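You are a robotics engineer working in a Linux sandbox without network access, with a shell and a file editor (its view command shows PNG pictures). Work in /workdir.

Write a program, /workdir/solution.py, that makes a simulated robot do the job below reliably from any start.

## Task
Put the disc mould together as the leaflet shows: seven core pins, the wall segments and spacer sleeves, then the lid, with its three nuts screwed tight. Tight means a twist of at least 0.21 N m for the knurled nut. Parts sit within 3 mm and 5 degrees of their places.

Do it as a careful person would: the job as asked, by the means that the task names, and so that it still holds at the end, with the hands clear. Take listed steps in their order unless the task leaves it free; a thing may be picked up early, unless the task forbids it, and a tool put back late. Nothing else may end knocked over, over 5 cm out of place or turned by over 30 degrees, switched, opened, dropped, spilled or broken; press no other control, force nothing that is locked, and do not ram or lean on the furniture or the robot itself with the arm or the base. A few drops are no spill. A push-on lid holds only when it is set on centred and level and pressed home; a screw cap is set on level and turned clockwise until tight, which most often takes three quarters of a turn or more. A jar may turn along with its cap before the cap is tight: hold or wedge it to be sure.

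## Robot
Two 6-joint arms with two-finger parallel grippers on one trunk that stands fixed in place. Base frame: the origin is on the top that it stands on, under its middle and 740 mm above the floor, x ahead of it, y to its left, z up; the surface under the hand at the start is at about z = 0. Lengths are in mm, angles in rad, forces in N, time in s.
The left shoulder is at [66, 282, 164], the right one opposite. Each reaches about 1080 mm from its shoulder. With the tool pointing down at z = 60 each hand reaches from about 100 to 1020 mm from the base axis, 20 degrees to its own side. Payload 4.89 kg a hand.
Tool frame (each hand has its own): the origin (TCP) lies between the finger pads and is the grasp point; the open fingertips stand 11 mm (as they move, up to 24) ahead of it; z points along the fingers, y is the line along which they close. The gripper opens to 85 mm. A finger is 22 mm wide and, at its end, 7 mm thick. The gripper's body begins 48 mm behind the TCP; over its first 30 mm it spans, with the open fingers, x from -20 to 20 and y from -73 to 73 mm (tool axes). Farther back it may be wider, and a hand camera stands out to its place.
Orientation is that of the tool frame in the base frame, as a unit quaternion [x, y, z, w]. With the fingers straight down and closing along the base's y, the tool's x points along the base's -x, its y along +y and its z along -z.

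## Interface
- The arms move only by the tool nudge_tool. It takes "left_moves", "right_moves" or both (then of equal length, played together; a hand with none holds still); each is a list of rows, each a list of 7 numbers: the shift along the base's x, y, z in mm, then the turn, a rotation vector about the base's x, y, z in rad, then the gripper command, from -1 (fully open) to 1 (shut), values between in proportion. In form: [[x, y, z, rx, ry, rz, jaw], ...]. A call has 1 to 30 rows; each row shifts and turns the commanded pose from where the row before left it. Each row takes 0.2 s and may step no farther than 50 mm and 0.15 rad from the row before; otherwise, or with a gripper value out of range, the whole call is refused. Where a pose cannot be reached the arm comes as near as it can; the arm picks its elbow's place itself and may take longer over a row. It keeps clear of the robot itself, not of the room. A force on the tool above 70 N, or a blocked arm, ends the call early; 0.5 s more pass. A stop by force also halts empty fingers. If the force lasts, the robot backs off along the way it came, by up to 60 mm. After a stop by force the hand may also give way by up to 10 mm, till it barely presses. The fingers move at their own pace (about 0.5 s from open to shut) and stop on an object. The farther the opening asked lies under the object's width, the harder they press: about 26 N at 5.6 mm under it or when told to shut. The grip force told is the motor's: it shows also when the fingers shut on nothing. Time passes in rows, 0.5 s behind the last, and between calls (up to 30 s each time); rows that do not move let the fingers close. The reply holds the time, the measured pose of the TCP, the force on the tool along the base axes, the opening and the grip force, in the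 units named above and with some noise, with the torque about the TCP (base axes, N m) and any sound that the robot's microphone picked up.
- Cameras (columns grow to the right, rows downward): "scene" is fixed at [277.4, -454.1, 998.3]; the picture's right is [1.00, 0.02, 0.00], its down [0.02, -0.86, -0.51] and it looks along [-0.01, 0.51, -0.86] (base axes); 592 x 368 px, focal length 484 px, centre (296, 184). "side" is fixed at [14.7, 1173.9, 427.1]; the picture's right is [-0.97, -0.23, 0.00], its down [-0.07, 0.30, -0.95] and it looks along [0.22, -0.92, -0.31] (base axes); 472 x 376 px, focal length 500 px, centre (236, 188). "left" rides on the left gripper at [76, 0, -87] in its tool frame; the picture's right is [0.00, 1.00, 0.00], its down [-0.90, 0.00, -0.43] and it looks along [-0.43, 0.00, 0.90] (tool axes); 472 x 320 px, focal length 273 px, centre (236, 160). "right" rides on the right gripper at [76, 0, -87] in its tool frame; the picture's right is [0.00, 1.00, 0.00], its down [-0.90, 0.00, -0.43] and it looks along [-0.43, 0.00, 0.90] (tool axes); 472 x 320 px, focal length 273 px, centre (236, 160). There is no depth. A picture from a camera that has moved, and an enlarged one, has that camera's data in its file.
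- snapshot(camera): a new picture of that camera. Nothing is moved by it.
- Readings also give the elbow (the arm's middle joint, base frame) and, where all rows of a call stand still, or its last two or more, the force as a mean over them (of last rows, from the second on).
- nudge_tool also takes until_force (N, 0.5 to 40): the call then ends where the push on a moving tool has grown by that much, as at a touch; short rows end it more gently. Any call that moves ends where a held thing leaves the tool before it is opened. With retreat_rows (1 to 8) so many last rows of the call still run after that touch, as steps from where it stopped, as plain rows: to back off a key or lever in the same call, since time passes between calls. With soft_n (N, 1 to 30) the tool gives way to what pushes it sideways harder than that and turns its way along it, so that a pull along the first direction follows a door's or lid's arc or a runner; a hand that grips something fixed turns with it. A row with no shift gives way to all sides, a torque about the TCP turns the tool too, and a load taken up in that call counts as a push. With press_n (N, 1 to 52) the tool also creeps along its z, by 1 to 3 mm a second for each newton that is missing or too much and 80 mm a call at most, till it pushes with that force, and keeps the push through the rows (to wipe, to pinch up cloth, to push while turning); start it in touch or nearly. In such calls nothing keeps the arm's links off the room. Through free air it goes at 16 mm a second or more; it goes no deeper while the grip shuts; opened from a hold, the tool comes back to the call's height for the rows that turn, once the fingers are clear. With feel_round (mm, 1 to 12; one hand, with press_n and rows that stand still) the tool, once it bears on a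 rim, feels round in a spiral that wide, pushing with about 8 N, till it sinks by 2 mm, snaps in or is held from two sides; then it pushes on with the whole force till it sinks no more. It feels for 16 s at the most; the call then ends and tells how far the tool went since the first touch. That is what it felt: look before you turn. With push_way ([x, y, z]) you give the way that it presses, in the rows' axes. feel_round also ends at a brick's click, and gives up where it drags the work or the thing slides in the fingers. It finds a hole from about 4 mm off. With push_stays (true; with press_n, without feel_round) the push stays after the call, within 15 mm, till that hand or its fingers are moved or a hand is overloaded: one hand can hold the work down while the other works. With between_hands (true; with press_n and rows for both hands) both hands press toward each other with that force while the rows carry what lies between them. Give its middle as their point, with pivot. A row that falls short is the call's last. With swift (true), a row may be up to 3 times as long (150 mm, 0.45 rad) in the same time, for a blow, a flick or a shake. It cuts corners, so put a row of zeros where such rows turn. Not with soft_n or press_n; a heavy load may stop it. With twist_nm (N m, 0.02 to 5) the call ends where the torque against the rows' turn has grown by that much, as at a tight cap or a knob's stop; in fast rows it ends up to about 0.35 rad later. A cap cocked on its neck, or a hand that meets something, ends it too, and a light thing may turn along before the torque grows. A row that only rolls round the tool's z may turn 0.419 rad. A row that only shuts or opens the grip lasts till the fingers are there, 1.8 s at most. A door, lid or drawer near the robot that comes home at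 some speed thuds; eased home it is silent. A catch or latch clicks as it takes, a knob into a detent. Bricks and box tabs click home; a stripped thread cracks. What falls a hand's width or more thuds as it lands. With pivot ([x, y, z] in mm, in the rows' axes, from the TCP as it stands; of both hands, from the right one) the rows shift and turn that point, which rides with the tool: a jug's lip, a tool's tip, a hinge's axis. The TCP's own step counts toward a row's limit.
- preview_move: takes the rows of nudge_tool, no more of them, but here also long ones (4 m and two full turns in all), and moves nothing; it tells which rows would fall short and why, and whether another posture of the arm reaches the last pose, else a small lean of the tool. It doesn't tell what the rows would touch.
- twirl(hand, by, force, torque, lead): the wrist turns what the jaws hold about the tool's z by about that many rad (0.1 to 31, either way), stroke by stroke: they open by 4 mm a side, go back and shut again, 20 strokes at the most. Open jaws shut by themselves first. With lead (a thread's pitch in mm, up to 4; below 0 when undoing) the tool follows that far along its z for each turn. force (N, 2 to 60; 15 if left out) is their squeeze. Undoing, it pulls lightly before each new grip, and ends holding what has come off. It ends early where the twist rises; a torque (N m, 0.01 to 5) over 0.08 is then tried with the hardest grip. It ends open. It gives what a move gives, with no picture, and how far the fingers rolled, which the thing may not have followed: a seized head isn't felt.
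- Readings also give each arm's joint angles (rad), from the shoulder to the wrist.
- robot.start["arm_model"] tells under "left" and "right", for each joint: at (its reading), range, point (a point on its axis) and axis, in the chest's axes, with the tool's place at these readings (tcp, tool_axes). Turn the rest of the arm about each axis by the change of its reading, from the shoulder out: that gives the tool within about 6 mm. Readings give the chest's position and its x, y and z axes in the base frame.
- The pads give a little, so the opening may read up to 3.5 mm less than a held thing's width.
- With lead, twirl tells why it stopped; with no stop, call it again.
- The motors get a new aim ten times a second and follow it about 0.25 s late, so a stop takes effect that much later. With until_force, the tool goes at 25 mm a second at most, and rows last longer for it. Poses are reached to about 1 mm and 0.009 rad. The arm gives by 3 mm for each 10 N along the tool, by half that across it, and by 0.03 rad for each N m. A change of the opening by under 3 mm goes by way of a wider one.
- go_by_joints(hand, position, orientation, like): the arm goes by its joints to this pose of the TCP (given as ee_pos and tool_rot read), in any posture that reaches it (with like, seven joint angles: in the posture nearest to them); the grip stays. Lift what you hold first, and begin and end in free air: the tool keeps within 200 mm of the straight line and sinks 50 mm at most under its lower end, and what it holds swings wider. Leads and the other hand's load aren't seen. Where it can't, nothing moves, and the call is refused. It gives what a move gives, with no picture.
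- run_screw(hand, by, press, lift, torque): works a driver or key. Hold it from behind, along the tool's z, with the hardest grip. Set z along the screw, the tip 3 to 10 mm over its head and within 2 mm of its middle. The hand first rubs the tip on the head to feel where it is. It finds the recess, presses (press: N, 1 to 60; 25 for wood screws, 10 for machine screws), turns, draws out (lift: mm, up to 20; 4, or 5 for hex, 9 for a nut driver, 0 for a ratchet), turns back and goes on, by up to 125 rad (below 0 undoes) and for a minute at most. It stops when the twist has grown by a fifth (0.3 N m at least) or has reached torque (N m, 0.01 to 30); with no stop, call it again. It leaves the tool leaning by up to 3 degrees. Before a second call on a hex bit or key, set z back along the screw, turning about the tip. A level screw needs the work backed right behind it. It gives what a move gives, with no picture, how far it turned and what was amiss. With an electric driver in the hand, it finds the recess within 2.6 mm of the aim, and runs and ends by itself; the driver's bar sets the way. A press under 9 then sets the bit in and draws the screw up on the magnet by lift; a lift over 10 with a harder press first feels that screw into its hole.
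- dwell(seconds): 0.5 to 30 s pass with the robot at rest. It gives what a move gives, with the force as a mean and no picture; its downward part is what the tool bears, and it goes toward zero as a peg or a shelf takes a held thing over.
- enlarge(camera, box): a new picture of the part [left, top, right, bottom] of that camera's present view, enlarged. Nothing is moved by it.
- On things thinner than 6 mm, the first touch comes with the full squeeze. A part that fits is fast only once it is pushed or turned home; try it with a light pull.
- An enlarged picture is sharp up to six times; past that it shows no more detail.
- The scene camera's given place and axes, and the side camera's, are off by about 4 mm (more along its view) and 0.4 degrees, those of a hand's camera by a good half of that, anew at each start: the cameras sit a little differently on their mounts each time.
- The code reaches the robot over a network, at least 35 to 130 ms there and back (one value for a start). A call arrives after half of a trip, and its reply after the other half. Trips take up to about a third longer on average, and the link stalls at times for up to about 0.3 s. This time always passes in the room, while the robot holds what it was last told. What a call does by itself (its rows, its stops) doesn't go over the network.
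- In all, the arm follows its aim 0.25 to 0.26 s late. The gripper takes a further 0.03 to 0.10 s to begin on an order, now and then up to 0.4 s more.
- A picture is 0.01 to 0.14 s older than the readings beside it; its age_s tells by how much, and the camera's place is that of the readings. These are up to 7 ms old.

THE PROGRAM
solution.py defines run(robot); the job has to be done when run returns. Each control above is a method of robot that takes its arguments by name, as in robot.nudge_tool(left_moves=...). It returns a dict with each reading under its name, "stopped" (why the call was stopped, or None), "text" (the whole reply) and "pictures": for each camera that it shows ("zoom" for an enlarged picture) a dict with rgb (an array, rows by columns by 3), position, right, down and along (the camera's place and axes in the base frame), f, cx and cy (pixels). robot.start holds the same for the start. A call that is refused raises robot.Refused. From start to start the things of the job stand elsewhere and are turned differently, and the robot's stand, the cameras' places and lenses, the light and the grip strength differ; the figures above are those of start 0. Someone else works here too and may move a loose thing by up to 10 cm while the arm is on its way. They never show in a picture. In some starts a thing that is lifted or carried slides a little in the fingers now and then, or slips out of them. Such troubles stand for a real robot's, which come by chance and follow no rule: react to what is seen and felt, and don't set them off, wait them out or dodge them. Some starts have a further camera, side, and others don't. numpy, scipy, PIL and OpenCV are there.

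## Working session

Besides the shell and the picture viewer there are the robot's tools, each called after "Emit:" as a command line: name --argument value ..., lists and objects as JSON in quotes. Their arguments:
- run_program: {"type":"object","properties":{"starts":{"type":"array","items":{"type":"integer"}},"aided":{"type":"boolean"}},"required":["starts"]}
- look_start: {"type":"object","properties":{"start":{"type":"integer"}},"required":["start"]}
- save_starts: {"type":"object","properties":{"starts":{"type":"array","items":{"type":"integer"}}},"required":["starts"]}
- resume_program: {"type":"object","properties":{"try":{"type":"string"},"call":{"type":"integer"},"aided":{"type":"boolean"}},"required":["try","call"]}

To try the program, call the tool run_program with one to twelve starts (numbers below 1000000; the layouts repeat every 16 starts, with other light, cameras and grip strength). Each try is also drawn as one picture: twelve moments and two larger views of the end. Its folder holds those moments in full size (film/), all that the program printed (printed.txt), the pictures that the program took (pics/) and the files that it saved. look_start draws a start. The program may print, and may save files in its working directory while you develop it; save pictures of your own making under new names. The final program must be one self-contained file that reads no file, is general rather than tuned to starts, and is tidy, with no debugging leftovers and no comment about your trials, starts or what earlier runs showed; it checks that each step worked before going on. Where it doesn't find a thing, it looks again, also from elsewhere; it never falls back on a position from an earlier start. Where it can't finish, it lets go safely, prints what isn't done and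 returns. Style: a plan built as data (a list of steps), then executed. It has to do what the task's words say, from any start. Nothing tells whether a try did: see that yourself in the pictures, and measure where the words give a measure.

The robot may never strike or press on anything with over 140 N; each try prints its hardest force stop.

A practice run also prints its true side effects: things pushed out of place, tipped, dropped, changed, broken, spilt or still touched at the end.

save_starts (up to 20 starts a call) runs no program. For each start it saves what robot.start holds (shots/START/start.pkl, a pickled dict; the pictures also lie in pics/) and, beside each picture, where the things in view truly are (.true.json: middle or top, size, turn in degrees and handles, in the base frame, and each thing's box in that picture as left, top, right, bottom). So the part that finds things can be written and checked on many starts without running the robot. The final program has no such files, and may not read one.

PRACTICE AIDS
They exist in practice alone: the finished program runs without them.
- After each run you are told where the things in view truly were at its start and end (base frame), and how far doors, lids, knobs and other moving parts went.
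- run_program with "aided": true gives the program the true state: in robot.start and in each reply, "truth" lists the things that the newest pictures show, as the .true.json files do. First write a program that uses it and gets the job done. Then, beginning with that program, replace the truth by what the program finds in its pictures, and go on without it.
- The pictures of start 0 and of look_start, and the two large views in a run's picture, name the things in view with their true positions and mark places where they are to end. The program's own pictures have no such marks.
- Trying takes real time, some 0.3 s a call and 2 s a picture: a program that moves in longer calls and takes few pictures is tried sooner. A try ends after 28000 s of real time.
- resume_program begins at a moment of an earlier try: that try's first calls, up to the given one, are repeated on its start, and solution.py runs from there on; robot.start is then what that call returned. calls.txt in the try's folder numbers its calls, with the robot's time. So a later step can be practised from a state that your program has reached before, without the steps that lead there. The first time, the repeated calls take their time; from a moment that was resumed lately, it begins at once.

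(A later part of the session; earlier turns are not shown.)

```bash
cd /workdir; cat src/40_find.py src/50_fit.py
```

```text
# ---------------------------------------------------------------- finding things on the bench

CELL = 3.0
MAP_XS, MAP_YS = np.arange(-120, 840, CELL), np.arange(-960, 960, CELL)
INSIDE = (-np.inf, 0)


def to_bolts(p):
    return np.min([to_cylinder(p, 6, 0, BOLT_TOP, polar(BOLT_PITCH, a + 60 * DEG)) for a in STUD_ANGLES], axis=0)


def to_leaflet_foot(p):
    return to_box(p, (0, -LEAFLET_HALF_WIDTH, 0), (25, LEAFLET_HALF_WIDTH, 9))


def to_leaflet_front(p):
    return np.maximum(to_leaflet_foot(p) - 20, p[..., 0] - 15) * (to_leaflet_foot(p) > 2)


@dataclass(eq=False)
class Look:
    """How a thing looks from above. Each layer names a colour, a height, a solid, and the
    range of distances from that solid's section at that height where the colour is expected."""
    kind: str
    layers: list
    yaws: tuple = (0.0,)


def degrees(stop, step):
    return np.arange(0, stop, step) * DEG


LOOKS = [
    Look("leaflet", [("pale", 3, to_leaflet_foot, INSIDE), ("bench", 1, to_leaflet_front, INSIDE)],
         degrees(91, 2) - 45 * DEG),
    Look("mould", [("pale", DISC_TOP, to_mould, INSIDE), ("not bench", PLATE_TOP, to_mould, INSIDE),
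                   ("bench", PLATE_TOP, to_mould, (3, 15)), ("pale", BOLT_TOP, to_bolts, INSIDE)], degrees(120, 3)),
    Look("rack", [("warm", RACK_TOP, to_rack, INSIDE), ("not warm", RACK_TOP, to_rack, (2, 10)),
                  ("bench", RACK_TOP, to_rack, (10, 25))], degrees(180, 2)),
    Look("lid", [("red", KNOB_TOP, to_lid, INSIDE), ("pale", LID_THICK, to_lid, INSIDE),
                 ("bench", LID_THICK, to_lid, (2, 12))], degrees(120, 3)),
    Look("segment", [("pale", WALL_HEIGHT, to_segment, INSIDE), ("not pale", WALL_HEIGHT, to_segment, (3, 12))],
         degrees(360, 3)),
    Look("nut", [("warm", NUT_HEIGHT, to_nut, INSIDE), ("not bench", NUT_HEIGHT, to_nut, INSIDE),
                 ("bench", NUT_HEIGHT, to_nut, (5, 13))]),
    Look("sleeve", [("not bench", 34, to_sleeve, INSIDE), ("dark", 26, to_sleeve, INSIDE), ("dark", 8, to_sleeve, INSIDE),
                    ("not dark", 19, to_sleeve, (7, 15)), ("bench", 19, to_sleeve, (8, 25))]),
]


SPOT_COLOURS = {"pin": "pale", "sleeve": "dark", "nut": "warm"}


@lru_cache(maxsize=None)
def kernels(look):
    """The cells of each layer of a look, at yaw 0."""
    reach = int(min(SOLIDS[look.kind][1], 230) / CELL) + 8
    marks = np.arange(-reach, reach + 1) * CELL
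    result = []
    for _, height, solid, (near, far) in look.layers:
        distance = solid(grid(marks, marks, [height - 0.5]))
        result.append(np.float32((near < distance) & (distance < far)).reshape(len(marks), -1))
    return result


def from_edge(bench, points):
    """How far inside the bench top's edges points lie."""
    return np.minimum(points[..., :2] - bench[0], bench[1] - points[..., :2]).min(-1)


class Maps:
    """What a set of views shows on level planes over the bench, leaving out the robot and known things."""

    def __init__(self, views, known=()):
        self.views = views
        self.free = [np.float32(1 - (view.robot_mask | view.things_mask(known))) for view in views]
        self.layers = {}

    def flatten(self, view, image, height):
        cell_to_base = np.array([[0, CELL, MAP_XS[0]], [CELL, 0, MAP_YS[0]], [0, 0, height], [0, 0, 1]])
        to_camera = inverse(view.camera)[:3] @ cell_to_base
        flat = cv2.warpPerspective(image, view.lens @ to_camera, (len(MAP_YS), len(MAP_XS)),
                                   flags=cv2.INTER_LINEAR | cv2.WARP_INVERSE_MAP)
        depth = to_camera[2, 0] * np.arange(len(MAP_YS)) + to_camera[2, 1] * np.arange(len(MAP_XS))[:, None]
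        return flat * (depth + to_camera[2, 2] > 0)

    def votes(self, colour, height):
        """For each cell of a level: how many views show it in a colour, and how many show it at all."""
        pairs = list(zip(self.views, self.free))
        return (sum(self.flatten(view, np.float32(view.colours[colour]) * free, height) for view, free in pairs),
                sum(self.flatten(view, free, height) for view, free in pairs))

    def layer(self, colour, height):
        if (colour, height) not in self.layers:
            total, count = self.votes(colour, height)
            unseen = 0.5 if colour in ("bench", "not pale", "not warm", "not dark") else 0.1
            self.layers[colour, height] = (total + 0.05 * unseen) / (count + 0.05)
        return self.layers[colour, height]

    def bench(self):
        """The lowest and highest x and y of the bench top."""
        green = cv2.morphologyEx(np.uint8(self.layer("bench", 0) > 0.6), cv2.MORPH_OPEN, np.ones((7, 7)))
        return np.percentile(np.argwhere(green), [0.1, 99.9], axis=0) * CELL + (MAP_XS[0], MAP_YS[0])

    def scores(self, look):
        """For each cell, the best fit of a look there (0 to 1) and its yaw."""
        shape = (len(MAP_XS), len(MAP_YS))
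        spectra = [fft.rfft2(np.float32(self.layer(colour, height))) for colour, height, *_ in look.layers]
        best, best_yaw = np.zeros((2, *shape))
        for yaw in look.yaws:
            score = 1.0
            for spectrum, kernel in zip(spectra, kernels(look)):
                reach = len(kernel) // 2
                kernel = cv2.warpAffine(kernel, cv2.getRotationMatrix2D((reach, reach), yaw / DEG, 1), kernel.shape)
                fit = fft.irfft2(spectrum * np.conj(fft.rfft2(kernel / kernel.sum(), shape)), shape)
                score = score * np.roll(fit, (reach, reach), (0, 1))
            best_yaw[score > best] = yaw
            best = np.maximum(best, score)
        return best ** (1 / len(look.layers)), best_yaw

    def find(self, kind, count, bench):
        """The best separate matches of a kind on the bench, as (score, thing)."""
        found = []
        for look in (look for look in LOOKS if look.kind == kind):
            score, yaw = self.scores(look)
            for i, j in np.argwhere((score == cv2.dilate(score, np.ones((7, 7)))) & (score > 0.3)):
                thing = Thing(kind, flat_pose(MAP_XS[i], MAP_YS[j], 0, yaw[i, j]))
                if from_edge(bench, thing.middle) > 22:
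                    found.append((score[i, j], thing))
        kept = []
        for score, thing in sorted(found, key=lambda match: -match[0]):
            if len(kept) < count and all(other.distance(thing.middle) > 8 for _, other in kept):
                kept.append((score, thing))
        return kept

    def spots(self, kind, bench):
        """Points over the bench where the views agree on a small patch of a kind's colour, as (score, point)."""
        heights = np.arange(-30, 105, CELL)
        volume = np.dstack([np.float32(total / (count + 0.5)) ** 3
                            for total, count in (self.votes(SPOT_COLOURS[kind], height) for height in heights)])
        score = ndimage.gaussian_filter(volume, 7 / CELL) - 1.5 * ndimage.gaussian_filter(volume, np.array([20, 20, 7]) / CELL)
        peaks = np.argwhere((score == ndimage.maximum_filter(score, 9)) & (score > 0.01))
        points = peaks * CELL + (MAP_XS[0], MAP_YS[0], heights[0])
        return sorted(((score[tuple(peak)], point) for peak, point in zip(peaks, points)
                       if from_edge(bench, point) > 0 and -15 < point[2] < 90), key=lambda spot: -spot[0])


# ---------------------------------------------------------------- measuring things by their edges

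def rim(radius, z, faces, centre=(0, 0, 0), half_arc=np.pi):
    """Edge samples on a circle; `faces` are the (outward, upward) normals of the two faces that meet there.
    Each sample has four rows: its place, the edge's direction and the two normals."""
    count = int(np.clip(radius * half_arc / 1.2, 24, 100 * half_arc / np.pi + 20))
    angles = ((np.arange(count) + 0.5) / count * 2 - 1) * half_arc
    normals = [polar(outward, angles, upward) for outward, upward in faces]
    return np.stack([polar(radius, angles, z) + centre, polar(1, angles + np.pi / 2), *normals], 1)


def straight(start, end, normal, count=12):
    points = np.linspace(start, end, count + 2)[1:-1]
    rows = (points, unit(points[1] - points[0]), normal, normal)
    return np.stack(np.broadcast_arrays(*rows), 1)


TOP, FOOT, MOUTH = ((0, 1), (1, 0)), ((0, -1), (1, 0)), ((0, 1), (0, 1))
LOWER_END, SIDE = ((0, -1), (0, -1)), ((1, 0), (1, 0))
HOLES = [np.zeros(3), *polar(HOLE_PITCH, HOLE_ANGLES)]
STUDS = list(polar(STUD_PITCH, STUD_ANGLES))
EDGES = {kind: np.concatenate(edges) for kind, edges in {
    "pin": [rim(PIN_FLAT_R, PIN_LENGTH, ((0, 1), (0.9, 0.4))), rim(PIN_FLAT_R, 0, ((0, -1), (0.9, -0.4))),
            rim(PIN_R, PIN_TAPER, SIDE), rim(PIN_R, PIN_LENGTH - PIN_TAPER, SIDE)],
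    "sleeve": [rim(SLEEVE_R, SLEEVE_HEIGHT, TOP), rim(SLEEVE_BORE_R, SLEEVE_HEIGHT, MOUTH),
               rim(SLEEVE_R, 0, FOOT), rim(SLEEVE_BORE_R, 0, LOWER_END)],
    "nut": [rim(NUT_R - 0.3, NUT_HEIGHT, TOP), rim(NUT_BORE_R, NUT_HEIGHT, MOUTH), rim(NUT_R - 0.3, NUT_COLLAR_HEIGHT, FOOT),
            rim(NUT_COLLAR_R, 0, FOOT), rim(NUT_BORE_R, 0, LOWER_END)],
    "segment": [*(rim(radius, WALL_HEIGHT, MOUTH, half_arc=WALL_HALF_ARC) for radius in WALL_R),
                *(straight(*polar(np.array(WALL_R), side * WALL_HALF_ARC, WALL_HEIGHT), UP) for side in (-1, 1))],
    "lid": [rim(LID_R, LID_THICK, MOUTH), *(rim(LID_HOLE_R, LID_THICK, MOUTH, hole) for hole in HOLES[1:]),
            *(rim(EAR_HOLE_R, LID_THICK, MOUTH, stud) for stud in STUDS)],
    "mould": [rim(DISC_R, DISC_TOP, MOUTH), *(rim(HOLE_R, DISC_TOP, MOUTH, hole) for hole in HOLES)],
}.items()}
# A small part's apparent size tells its distance to about this many mm only.
DEPTH_DOUBT = {"pin": 3.0, "sleeve": 3.0, "nut": 2.0}
FLANKS = {"pin": (PIN_R, PIN_TAPER, PIN_LENGTH - PIN_TAPER), "sleeve": (SLEEVE_R, 0, SLEEVE_HEIGHT),
          "nut": (NUT_R, NUT_COLLAR_HEIGHT, NUT_HEIGHT)}


def facing_edges(kind, eye):
    """The places and directions of the edge samples that a thing turns toward a point in its own frame."""
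    edges = EDGES[kind]
    if kind in FLANKS:
        radius, foot, top = FLANKS[kind]
        aside = np.arccos(min(radius / np.hypot(*eye[:2]), 1))
        count = int((top - foot) * length(unit(eye)[:2]) / 1.2) + 2
        for angle in np.arctan2(eye[1], eye[0]) + np.array([-aside, aside]):
            edges = np.concatenate([edges, straight(*polar(radius, angle, np.array([foot, top])), unit(eye), count)])
    facing = np.einsum("ijk,ik->ij", edges[:, 2:], unit(eye - edges[:, 0])).max(1) > 0.05
    return edges[facing & (SOLIDS[kind][0](toward(edges[:, 0], eye)).min(1) > -0.7), :2]


def toward(points, eye):
    """For each point, a row of points on the first stretch of its line of sight."""
    return points[:, None] + np.arange(5, 75, 3)[:, None] * unit(eye - points)[:, None]


def visible_edges(view, kind, T, room):
    """The places and directions, in a thing's own frame, of the edge samples that a view can show."""
    edges = facing_edges(kind, apply(inverse(T), view.camera[:3, 3]))
    points = apply(T, edges[:, 0])
    shown = (room.to_things(toward(points, view.camera[:3, 3]), horizon=5).min(1) > 0.3) & view.shows(points, 4)
    columns, rows = np.round(view.project(points[shown])).astype(int).T
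    shown[shown] = view.robot_mask[rows, columns] == 0
    return edges[shown, 0], edges[shown, 1]


def sample(image, pixels):
    return cv2.remap(image, np.float32(pixels), None, cv2.INTER_LINEAR)


def across(tensor, normals):
    """The part of a gradient tensor (xx, xy, yy) that lies along the given directions."""
    x, y = normals[..., 0], normals[..., 1]
    return tensor[..., 0] * x * x + 2 * tensor[..., 1] * x * y + tensor[..., 2] * y * y


class EdgeFit:
    """Fits a thing's edges to pictures. relative(view, change) gives the thing's pose in the camera's
    frame for a list of changes; `spread` is how large each change is expected to be."""

    def __init__(self, kind, views, room, relative, spread):
        self.kind, self.views, self.room, self.relative = kind, views, room, relative
        self.spread = np.array(spread, float)
        self.change = np.zeros(len(spread))
        self.support = 0.0

    def samples(self, view):
        """Visible edge samples with their pixels, their normals in the picture and their pixels per mm."""
        T = view.camera @ self.relative(view, self.change)
        points, directions = visible_edges(view, self.kind, T, self.room)
        pixels = view.project(apply(T, points))
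        along = unit(view.project(apply(T, points + 0.1 * directions)) - pixels)
        return points, pixels, along[:, ::-1] * (1, -1), view.lens[0, 0] / length(apply(T, points) - view.camera[:3, 3])

    def search(self, ranges, blur=0.4):
        """Try every combination of the given values of the changes; edges count up to about `blur` mm off."""
        changes = np.stack(np.meshgrid(*ranges), -1).reshape(-1, len(ranges))
        score = np.zeros(len(changes))
        for view in self.views:
            points, _, normals, scale = self.samples(view)
            if len(points) >= 10:
                base, *nudged = [apply(self.relative(view, self.change + step), points)
                                 for step in (0, *np.eye(len(ranges)) / 1e3)]
                local = np.float32(base) + np.tensordot(np.float32(changes), np.float32((nudged - base) * 1e3), 1)
                pixels = np.float32(view.lens[:2, 2]) + np.float32(view.lens[0, 0]) * local[..., :2] / local[..., 2:]
                seen = sample(cv2.GaussianBlur(view.edges, (0, 0), blur * scale.mean() + 0.25), pixels)
                normals = np.float32(normals)
                score += (across(seen, normals) - 0.7 * across(seen, normals[:, ::-1] * np.float32((1, -1)))).mean(1)
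        unlikely = ((changes / np.maximum(self.spread, 1e-6)) ** 2).sum(1)
        score *= 1 - 0.02 * np.minimum(unlikely, 12)
        self.change = self.change + changes[np.argmax(score)]
        return self

    def match(self, view, reach):
        """For each sample, the likeliest edge within `reach` mm of it, and how clear that edge is."""
        points, pixels, normals, scale = self.samples(view)
        if len(points) == 0:
            return points, pixels, normals, scale, scale
        shares = np.linspace(-1, 1, 41)
        offsets = np.maximum(reach * scale, 1.5)[:, None] * shares
        seen = sample(view.gradients, pixels[:, None] + offsets[..., None] * normals[:, None])
        strength = np.sqrt(np.maximum(across(seen, normals[:, None]), 0))
        clear = strength ** 2 / (seen[..., 0] + seen[..., 2] + FAINT_EDGE ** 2)
        peaks = (strength > np.roll(strength, 1, 1)) & (strength >= np.roll(strength, -1, 1)) & (np.abs(shares) < 1)
        best = np.arange(len(points)), np.argmax(peaks * clear * strength ** 0.3 * (1 - 0.6 * shares ** 2), 1)
        return points, pixels + offsets[best][:, None] * normals, normals, scale, (peaks * clear)[best]

    def refine(self, reaches=(1.5, 1.0, 0.6, 0.6)):
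        for reach in reaches:
            matches = [self.match(view, reach) for view in self.views]

            def misses(change):
                return np.concatenate([
                    ((view.project(points, inverse(self.relative(view, change))) - found) * normals).sum(1) / scale
                    for view, (points, found, normals, scale, _) in zip(self.views, matches)])

            scales, clear = (np.concatenate([match[i] for match in matches]) for i in (3, 4))
            if len(clear) < 10:
                return self

            def residuals(scaled):
                miss = misses(scaled * self.spread) / (0.3 * reach)
                return np.r_[np.sign(miss) * np.sqrt(clear * np.log1p(miss ** 2)), scaled]

            self.change = least_squares(residuals, self.change / np.maximum(self.spread, 1e-6), max_nfev=15).x * self.spread
            self.support = float(np.mean(clear * (np.abs(misses(self.change)) < np.maximum(0.5, 0.8 / scales))))
        return self


def changed(change):
    """The pose for a shift and a rotation vector."""
    return pose(change[:3], turn(change[3:6]))


def fit_pose(view, kind, T, room, frame, spread, ranges):
    """A thing's pose as a view shows it, and the share of its edges that bear it out.
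    The pose may differ from T by the given shifts and turns, taken in `frame`."""
    sight = unit(Thing(kind, T).middle - view.camera[:3, 3])

    def moved(change):
        return frame @ changed(change) @ inverse(frame) @ T

    def relative(_, change):
        return inverse(view.camera) @ shifted(moved(change), change[6] * sight)

    fit = EdgeFit(kind, [view], room, relative, (*spread, DEPTH_DOUBT.get(kind, 0.5)))
    fit.search((*ranges, 0)).refine()
    return moved(fit.change), fit.support


def span(extent, step):
    return np.arange(-round(extent / step), round(extent / step) + 1) * step


def fit_resting(view, thing, room, slack=12.0):
    """Measure a thing that rests near where it was last seen."""
    turns = thing.kind in ("segment", "lid", "mould") or thing.fallen
    spread = (slack / 2, slack / 2, 0, 0, 0, 3 * DEG * turns)
    ranges = (span(slack, 1), span(slack, 1), 0, 0, 0, span(5 * DEG * turns, DEG))
    return fit_pose(view, thing.kind, thing.pose, room.without(thing), pose(thing.middle), spread, ranges)


def fit_camera(views, mould, room):
    """From several views of the bare disc: the error in the camera's mount, the mould's pose, the support."""
    others = room.without(mould)
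    singles = [fit_pose(view, "mould", mould.pose, others, mould.pose, (8, 8, 5, 0.01, 0.01, 3 * DEG),
                        (span(16, 1.5), span(16, 1.5), span(8, 4), 0, 0, span(4.5 * DEG, 1.5 * DEG))) for view in views]
    views, poses = zip(*[(view, T) for view, (T, support) in zip(views, singles) if support > 0.45] or [(views[0], mould.pose)])

    def relative(view, change):
        return inverse(view.camera @ changed(change)) @ mould.pose @ flat_pose(change[6], change[7], 0, change[8])

    fit = EdgeFit("mould", views, others, relative, (4, 4, 4, 0.007, 0.007, 0.007, 10, 10, 0.1))
    points = EDGES["mould"][::10, 0]

    def residuals(scaled):
        gaps = [view.project(points, inverse(relative(view, scaled * fit.spread))) - view.project(apply(T, points))
                for view, T in zip(views, poses)]
        return np.r_[np.ravel(gaps), scaled]

    fit.change = least_squares(residuals, fit.change, loss="soft_l1").x * fit.spread
    fit.refine()
    change = fit.change
    return changed(change), mould.pose @ flat_pose(change[6], change[7], 0, change[8]), fit.support * (len(views) >= 3)
```

```bash
cd /workdir; cat src/55_hunt.py src/60_grasp.py
```

```text
# ---------------------------------------------------------------- finding a part that may lie any way

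GUESSES = 500000
# For small and large parts: the radius searched, how far off a first guess may be, the camera's distance.
HUNT_SIZES = {True: (55.0, 1.5, 220.0), False: (160.0, 4.0, 380.0)}


@lru_cache(maxsize=None)
def outline(kind, count):
    """Some edge samples of a part about its middle, as columns; then the same a little farther along the edges."""
    edges = facing_edges(kind, np.array([150.0 * (kind in SMALL_PARTS), 0, 200]))
    places, directions = edges[np.arange(count) * len(edges) // count].swapaxes(0, 1)
    return np.float32(np.vstack([places, places + 0.2 * directions]) - MIDDLE[kind]).T


class Hunt:
    """Looks for a part in several views: many guesses at its middle and axes climb toward the edges seen."""

    def __init__(self, views, kind, room):
        self.views, self.kind, self.room = views, kind, room
        self.small = kind in SMALL_PARTS
        self.scope, self.coarse, _ = HUNT_SIZES[self.small]
        # A large part may have pushed loose things away as it fell.
        self.parts = Room(room.wall, [part for part in room.all(*BULK) if self.small or part.placed or part.kind == kind])
        self.fixtures = Room(room.wall, room.all("mould", "rack"))
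        self.new_edges = [view.edges * (1 - (view.robot_mask | view.things_mask(room.all(kind))))[..., None] for view in views]
        self.dice = np.random.default_rng(0)

    def match(self, view, edges, middles, axes, count):
        """How well each guess's outline lies along the edges in one view."""
        to_camera = np.float32(inverse(view.camera))
        middles, axes = np.float32(apply(to_camera, middles)), to_camera[:3, :3] @ np.float32(axes)
        if self.small:  # a round part always shows the camera the same side
            z = axes[..., 2] * -np.sign((axes[..., 2] * middles).sum(1, keepdims=True))
            y = unit(np.cross(middles, z))
            axes = np.stack([np.cross(y, z), y, z], -1)
        x, y, z = (axes[:, i] @ outline(self.kind, count) + middles[:, i:i + 1] for i in range(3))
        f, cx, cy = np.float32(view.lens[[0, 0, 1], [0, 2, 2]])
        u, v = f * x / np.maximum(z, 1) + cx, f * y / np.maximum(z, 1) + cy
        xx, xy, yy = np.moveaxis(cv2.remap(edges, u[:, :count], v[:, :count], cv2.INTER_LINEAR), -1, 0)
        du, dv = u[:, count:] - u[:, :count], v[:, count:] - v[:, :count]
        stretch = np.sqrt(du * du + dv * dv + 1e-12)
        aligned = ((yy - xx) * (du * du - dv * dv) - 4 * xy * du * dv) / stretch
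        return (0.85 * aligned + 0.15 * (xx + yy) * stretch).sum(1) / stretch.sum(1)

    def score(self, middles, axes, blur, count):
        total = np.zeros(len(middles))
        for view, edges in zip(self.views, self.new_edges):
            scale = view.lens[0, 0] / length(middles.mean(0) - view.camera[:3, 3])
            edges = cv2.GaussianBlur(edges, (0, 0), max(blur * scale, 0.6))
            for batch in (slice(i, i + 4000) for i in range(0, len(middles), 4000)):
                total[batch] += self.match(view, edges, middles[batch], axes[batch], count)
        return total / len(self.views)

    def possible(self, middles, axes, slack):
        """Which guesses are clear of known things. A large part is about level. A small one
        rests on something, and may stand on a stud or in a hole, or lean in one."""
        bulk = BULK[self.kind]
        points = (bulk[:, :3] - MIDDLE[self.kind]) @ axes.swapaxes(1, 2) + middles[:, None]
        spheres = np.dstack([points, np.broadcast_to(bulk[:, 3], points.shape[:2])])
        to_parts, to_fixtures = (np.sort(room.gaps(spheres, 35)) for room in (self.parts, self.fixtures))
        upright, clear = np.abs(axes[:, 2, 2]) > 0.8, to_fixtures[:, 1] > -slack
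        rests = np.minimum(to_parts[:, 0], to_fixtures[:, 0]) < slack + 3
        return (to_parts[:, 0] > -slack) & (rests & (upright | clear) if self.small else upright & clear)

    def lowest(self, axes):
        """The height of the middle where the part rests on the bench."""
        return middle_height(self.kind, np.arccos(np.clip(axes[:, 2, 2], -1, 1))) if self.small else MIDDLE[self.kind][2]

    def scatter(self, point):
        """First guesses: a small part mostly stands or lies, a large one is about level."""
        tilt, bearing, heading, spin, radius, height = self.dice.random((6, GUESSES))
        if self.small:
            tilt = np.choose(self.dice.integers(4, size=GUESSES), [0, np.pi / 2, np.pi / 2, np.arccos(tilt)])
        else:
            tilt = 30 * DEG * tilt ** 2
        axes = turn(polar(tilt, 2 * np.pi * heading)) @ turn(np.outer(2 * np.pi * spin, UP))
        middles = point * (1, 1, 0) + polar(self.scope * np.sqrt(radius), 2 * np.pi * bearing, 20)
        borne = self.room.to_things(middles, SOLIDS[self.kind][1]) < 0.8 * SOLIDS[self.kind][1]
        middles[:, 2] = self.lowest(axes) + borne * np.maximum(95 * height - 25, 0)
        if self.kind == "lid":
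            knobs = (middles + (KNOB_TOP - MIDDLE["lid"][2]) * axes[..., 2]).reshape(1000, -1, 3)
            red = sum(sample(np.float32(view.colours["red"]), view.project(knobs)) for view in self.views).ravel()
            likeliest = np.argsort(-red)[:GUESSES // 100]
            return middles[likeliest], axes[likeliest]
        return middles, axes

    def climb(self, middles, axes, step):
        """Move each guess to the best of some poses about a step from it; give them with their scores."""
        shape = (len(middles), min(30000 // len(middles), 200), 6)
        moves = self.dice.normal(size=shape) * self.dice.choice([0, 0.4, 1, 2.5], shape) * step
        moves[:, 0] = 0
        middles, axes = (np.repeat(guesses, shape[1], 0) for guesses in (middles, axes))
        shifts, turns = np.hsplit(moves.reshape(-1, 6), 2)
        middles, axes = middles + shifts, turn(turns * 2 / SOLIDS[self.kind][1]) @ axes
        middles[:, 2] = np.maximum(middles[:, 2], self.lowest(axes))
        scores = self.score(middles, axes, 0.6 * step, 80)
        best = scores.reshape(shape[:2]).argmax(1) + shape[1] * np.arange(shape[0])
        return middles[best], axes[best], scores[best]

    def thin_out(self, middles, axes, scores, slack, apart, count):
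        """The best possible guesses, no two of them alike."""
        order = np.argsort(-scores)[:12000]
        order = order[self.possible(middles[order], axes[order], slack)]
        marks = np.c_[middles / apart, axes[..., 2 if self.small else 0] * 20 / apart][order]
        order = order[np.sort(np.unique(np.round(marks), axis=0, return_index=True)[1])[:count]]
        return middles[order], axes[order], scores[order]

    def polish(self, T):
        """Fit a guess closely; give the pose and its support."""
        def fit_around(T, frame, spread, ranges):
            def moved(change):
                return frame @ changed(change) @ inverse(frame) @ T

            fit = EdgeFit(self.kind, self.views, self.room, lambda view, change: inverse(view.camera) @ moved(change), spread)
            fit.search(ranges).refine(np.array([1, 0.7, 0.7, 0.55]) * self.coarse)
            return moved(fit.change), fit.support

        tips = span(5 * DEG * self.small, 2.5 * DEG)
        T, support = fit_around(T, T @ pose(MIDDLE[self.kind]), (20, 20, 40, 0.2, 0.2, 0.2 * (not self.small)),
                                (span(2, 1), span(2, 1), span(6, 1), tips, tips, 0))
        if self.small:
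            T = settled(self.kind, T)
            middle = apply(T, MIDDLE[self.kind])
            if middle[2] < middle_height(self.kind, tilt_of(T)) + 1:
                # It lies on the bench: fit it there, so that its shadow cannot draw it down.
                return fit_around(T, pose(middle), (5, 5, 0, 0, 0, 0.2), (span(4, 1), span(4, 1), 0, 0, 0, span(4 * DEG, 2 * DEG)))
        return T, support

    def best(self, point):
        """The likeliest pose near a point, and how well the views bear it out."""
        middles, axes = self.scatter(point)
        scores = self.score(middles, axes, self.coarse, 28)
        middles, axes, scores = self.thin_out(middles, axes, scores, 3 + 2 * self.coarse, 3, 1500)
        for step, count in zip(np.geomspace(1.5 * self.coarse, 0.4, 10), np.geomspace(1000, 8, 10)):
            if len(middles):
                middles, axes, scores = self.thin_out(*self.climb(middles, axes, step), 3 + step, 25 / count ** 0.25, round(count))
        found = [(None, 0.0)]
        for (middle, frame, score), flip in product(zip(middles, axes, scores), (0, np.pi)[:1 + (self.kind == "nut")]):
            T, support = self.polish(pose(middle, frame @ turn((flip, 0, 0))) @ pose(-MIDDLE[self.kind]))
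            if self.possible(apply(T, [MIDDLE[self.kind]]), T[None, :3, :3], 3)[0]:
                found.append((T, (support + score) / 2))
        return max(found, key=lambda option: option[1])


# ---------------------------------------------------------------- choosing grasps

PAD_HALF = 11.0
STANDOFF = 80.0      # the hand looks at a part from this far back
LIFT = 25.0          # a part is lifted straight up by at least this much before it is carried off
LEAST_GAP = 1.0
ENOUGH_GAP = 8.0
RELEASE_SLACK = 4.5
FINGER_LEVEL = {"pin": 33.0, "segment": 18.0, "sleeve": 18.0, "lid": 17.0, "nut": 4.0}
# For a part that leans or lies: where along its axis it may be pinched, and how far under the axis
# the fingertips may reach, each with a cost.
PINCH_STATIONS = {"pin": (36, 27, 18), "sleeve": (24, 18, 12), "nut": (11, 17.5)}
PINCH_DEPTHS = {"pin": ((9, 0), (4.4, 1)), "sleeve": ((7.5, 0),), "nut": ((11, 0),)}
LEANS = np.array([0, -15, 15, -30, 30, -45, 45, -60]) * DEG
PARKS = [(155 * DEG, 400), (155 * DEG, 620), (105 * DEG, 400), (50 * DEG, 400)]


@dataclass
class Hold:
    """Where the pads take a part: over which point, at which yaw of the tool, down to which level."""
    point: np.ndarray
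    yaw: float
    level: float
    width: float
    cost: float = 0.0

    def tool(self, lean):
        axes = tool_down(self.yaw, lean)
        pad = np.r_[self.point[:2], self.level + PAD_HALF * (np.cos(lean) + abs(np.sin(lean)))]
        return pose(pad - (finger_reach(self.width) - PAD_HALF) * axes[:, 2], axes)


@dataclass
class Grasp:
    arm: Arm
    park: tuple
    in_hand: np.ndarray
    width: float
    opening: float
    cost: float

    def tool(self, part_pose):
        return part_pose @ inverse(self.in_hand)


def backed_off(T, distance):
    return shifted(T, -distance * T[:3, 2])


def park_pose(arm, park):
    bearing, radius = park
    return arm.kinematics.tool([-arm.kinematics.side * bearing, radius, 380, 0, 0, 0])


def ease_cost(gap):
    """Nothing for a roomy fit, more for a tight one, endless for none."""
    return np.inf if gap < 0 else 3 * max(0.0, 1 - gap / ENOUGH_GAP) ** 2


def stands_straight(part):
    return part.kind in SMALL_PARTS and tilt_of(part.pose) < DEG


def holds(part):
    """The ways to take a part."""
    kind, T = part.kind, part.pose
    level, width = T[2, 3] + FINGER_LEVEL[kind], GRIP_WIDTH[kind]
    if kind == "segment":
        return [Hold(apply(T, polar(np.mean(WALL_R), angle)), yaw_of(T) + angle + way, level, width, 3 * abs(angle))
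                for angle in np.array([-14, 14, -19, 19, -26, 26]) * DEG for way in (-np.pi / 2, np.pi / 2)]
    if kind == "lid" or stands_straight(part):
        return [Hold(T[:3, 3], yaw, level, width) for yaw in around(24)]
    if tilt_of(T) > 179 * DEG:
        return [Hold(T[:3, 3] + polar(aside, yaw), yaw, part.middle[2] - NUT_HEIGHT / 2 + 1.5, width)
                for yaw in yaw_of(T) + around(12) for aside in (-3.5, 3.5)]
    yaws = heading_of(T) + around(2)
    sideways = [Hold(point, yaw, max(point[2] - depth, 1.5), width, cost)
                for point in apply(T, np.outer(PINCH_STATIONS[kind], UP)) for yaw in yaws for depth, cost in PINCH_DEPTHS[kind]]
    endwise = [Hold(part.middle + polar(aside, yaw), yaw, max(part.middle[2] - 5, 1.5), 2 * MIDDLE[kind][2], 1.0)
               for yaw in yaws + np.pi / 2 for aside in (0, -7.5, 7.5)]
    return sideways + endwise * bool(abs(T[2, 2]) < 0.1)


def pose_cost(arm, park, room, T, opening, rise):
    """How awkward it is to work at T: to come and go along the fingers, and to rise from there."""
    cost, other_at = 0.0, park_pose(arm.other, park)
    for pose_there in (T, backed_off(T, 25), backed_off(T, STANDOFF), shifted(T, UP * rise)):
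        hand = apply_to_spheres(pose_there, hand_spheres(opening))
        gap = min(arm.room_gap(pose_there, opening, room) - LEAST_GAP, arm.robot_gap(pose_there, hand, other_at) / 3)
        cost = max(cost, ease_cost(gap))
        if cost == np.inf:
            break
    return cost + 0.1 * abs(arm.kinematics.stance(T)[5])


def hover_height(goal):
    """How far over its goal a part is brought before it is lowered."""
    return STUD_TOP + 14 - goal[2, 3]


def release_opening(width):
    return round(width + 2 * RELEASE_SLACK)


def variants(kind, goal):
    """The poses of a part that all fill the same place."""
    return [goal @ flat_pose(0, 0, 0, yaw) for yaw in around({"segment": 1, "lid": 3}.get(kind, 24))]


def within_wrist(in_hand, goals):
    """Those goals at which the fingers point down, close about level, and keep the camera off the bench."""
    tools = np.reshape(goals, (-1, 4, 4)) @ inverse(in_hand)
    return [goal for goal, T in zip(goals, tools) if T[2, 2] < -0.4 and abs(T[2, 1]) < 0.3 and T[2, 0] > -0.78]


def best_goal(grasp, room, goals):
    """The handiest of the goals for a part in this grasp, as (cost, goal)."""
    opening = release_opening(grasp.width)
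    options = [(pose_cost(grasp.arm, grasp.park, room, grasp.tool(goal), opening, hover_height(goal)), goal)
               for goal in within_wrist(grasp.in_hand, goals)]
    return min([(np.inf, None)] + options, key=lambda option: option[0])


def plan_grasps(arms, active, room, part, goals):
    """The grasps of a part that can also set it down at one of the goals, the handiest first."""
    others = room.without(part)
    for park in PARKS:
        found = []
        for lean, arm in product(LEANS, arms):
            least_cost = (4 if lean < 0 else 6) * abs(lean) * (0.2 if part.fallen else 1)
            if sum(grasp.cost < least_cost + 3 * part.fallen for grasp in found) >= 4:
                break
            setting = None
            for hold in holds(part):
                tool = hold.tool(lean)
                in_hand = inverse(tool) @ part.pose
                if setting == np.inf and stands_straight(part) or not within_wrist(in_hand, goals):
                    continue
                openings = [round(hold.width + 2 * slack) for slack in (9, RELEASE_SLACK)]
                taking, opening = min((pose_cost(arm, park, room, tool, opening, LIFT) + 0.3 * rank, opening)
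                                      for rank, opening in enumerate(openings))
                grasp = Grasp(arm, park, in_hand, hold.width, opening, least_cost + hold.cost + taking + 0.8 * (arm is not active))
                if taking < np.inf and (setting is None or not stands_straight(part)):
                    setting, _ = best_goal(grasp, others, goals)
                if taking < np.inf and setting < np.inf:
                    found.append(replace(grasp, cost=grasp.cost + setting))
        yield from sorted(found, key=lambda grasp: grasp.cost)


def free_spot(arm, room):
    """A roomy point on the bench at a handy distance from an arm."""
    points = grid(np.arange(280, room.wall - 150, 20), np.arange(-700, 701, 20), [20])
    roomy = np.minimum(room.to_things(points, horizon=150), from_edge(room.bench, points) - 100)
    handy = -0.3 * np.abs(length(points - arm.kinematics.foot) - 500) - 0.02 * np.abs(points[:, 1])
    return points[np.argmax(roomy + handy)] * (1, 1, 0)


def can_stand_up(arms, room, part, standing):
    """Whether a lying part can be taken in a way that turns it upright."""
    return any(pose_cost(arm, PARKS[0], room, hold.tool(lean), round(hold.width + 18), LIFT) < np.inf
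               for hold, lean in product(holds(part), LEANS) if within_wrist(inverse(hold.tool(lean)) @ part.pose, standing)
               for arm in arms)


def resting_places(arms, room, kind):
    """Sets of goals on the free bench: first where the part stands, then where it lies ready to be stood up."""
    spots = [free_spot(arm, room) for arm in arms]
    for spot in spots:
        standing = [lying_pose(kind, spot + UP * MIDDLE[kind][2], heading, tilt)
                    for heading in around(12) for tilt in ((0, np.pi) if kind in ("pin", "sleeve") else (0,))]
        yield standing
    for spot in spots if kind in SMALL_PARTS else ():
        lying = [lying_pose(kind, spot + UP * GRIP_WIDTH[kind] / 2, heading, np.pi / 2) for heading in around(12)]
        yield [T @ flat_pose(0, 0, 0, spin) for T in lying if can_stand_up(arms, room, Thing(kind, T), standing)
               for spin in around(12)]
```

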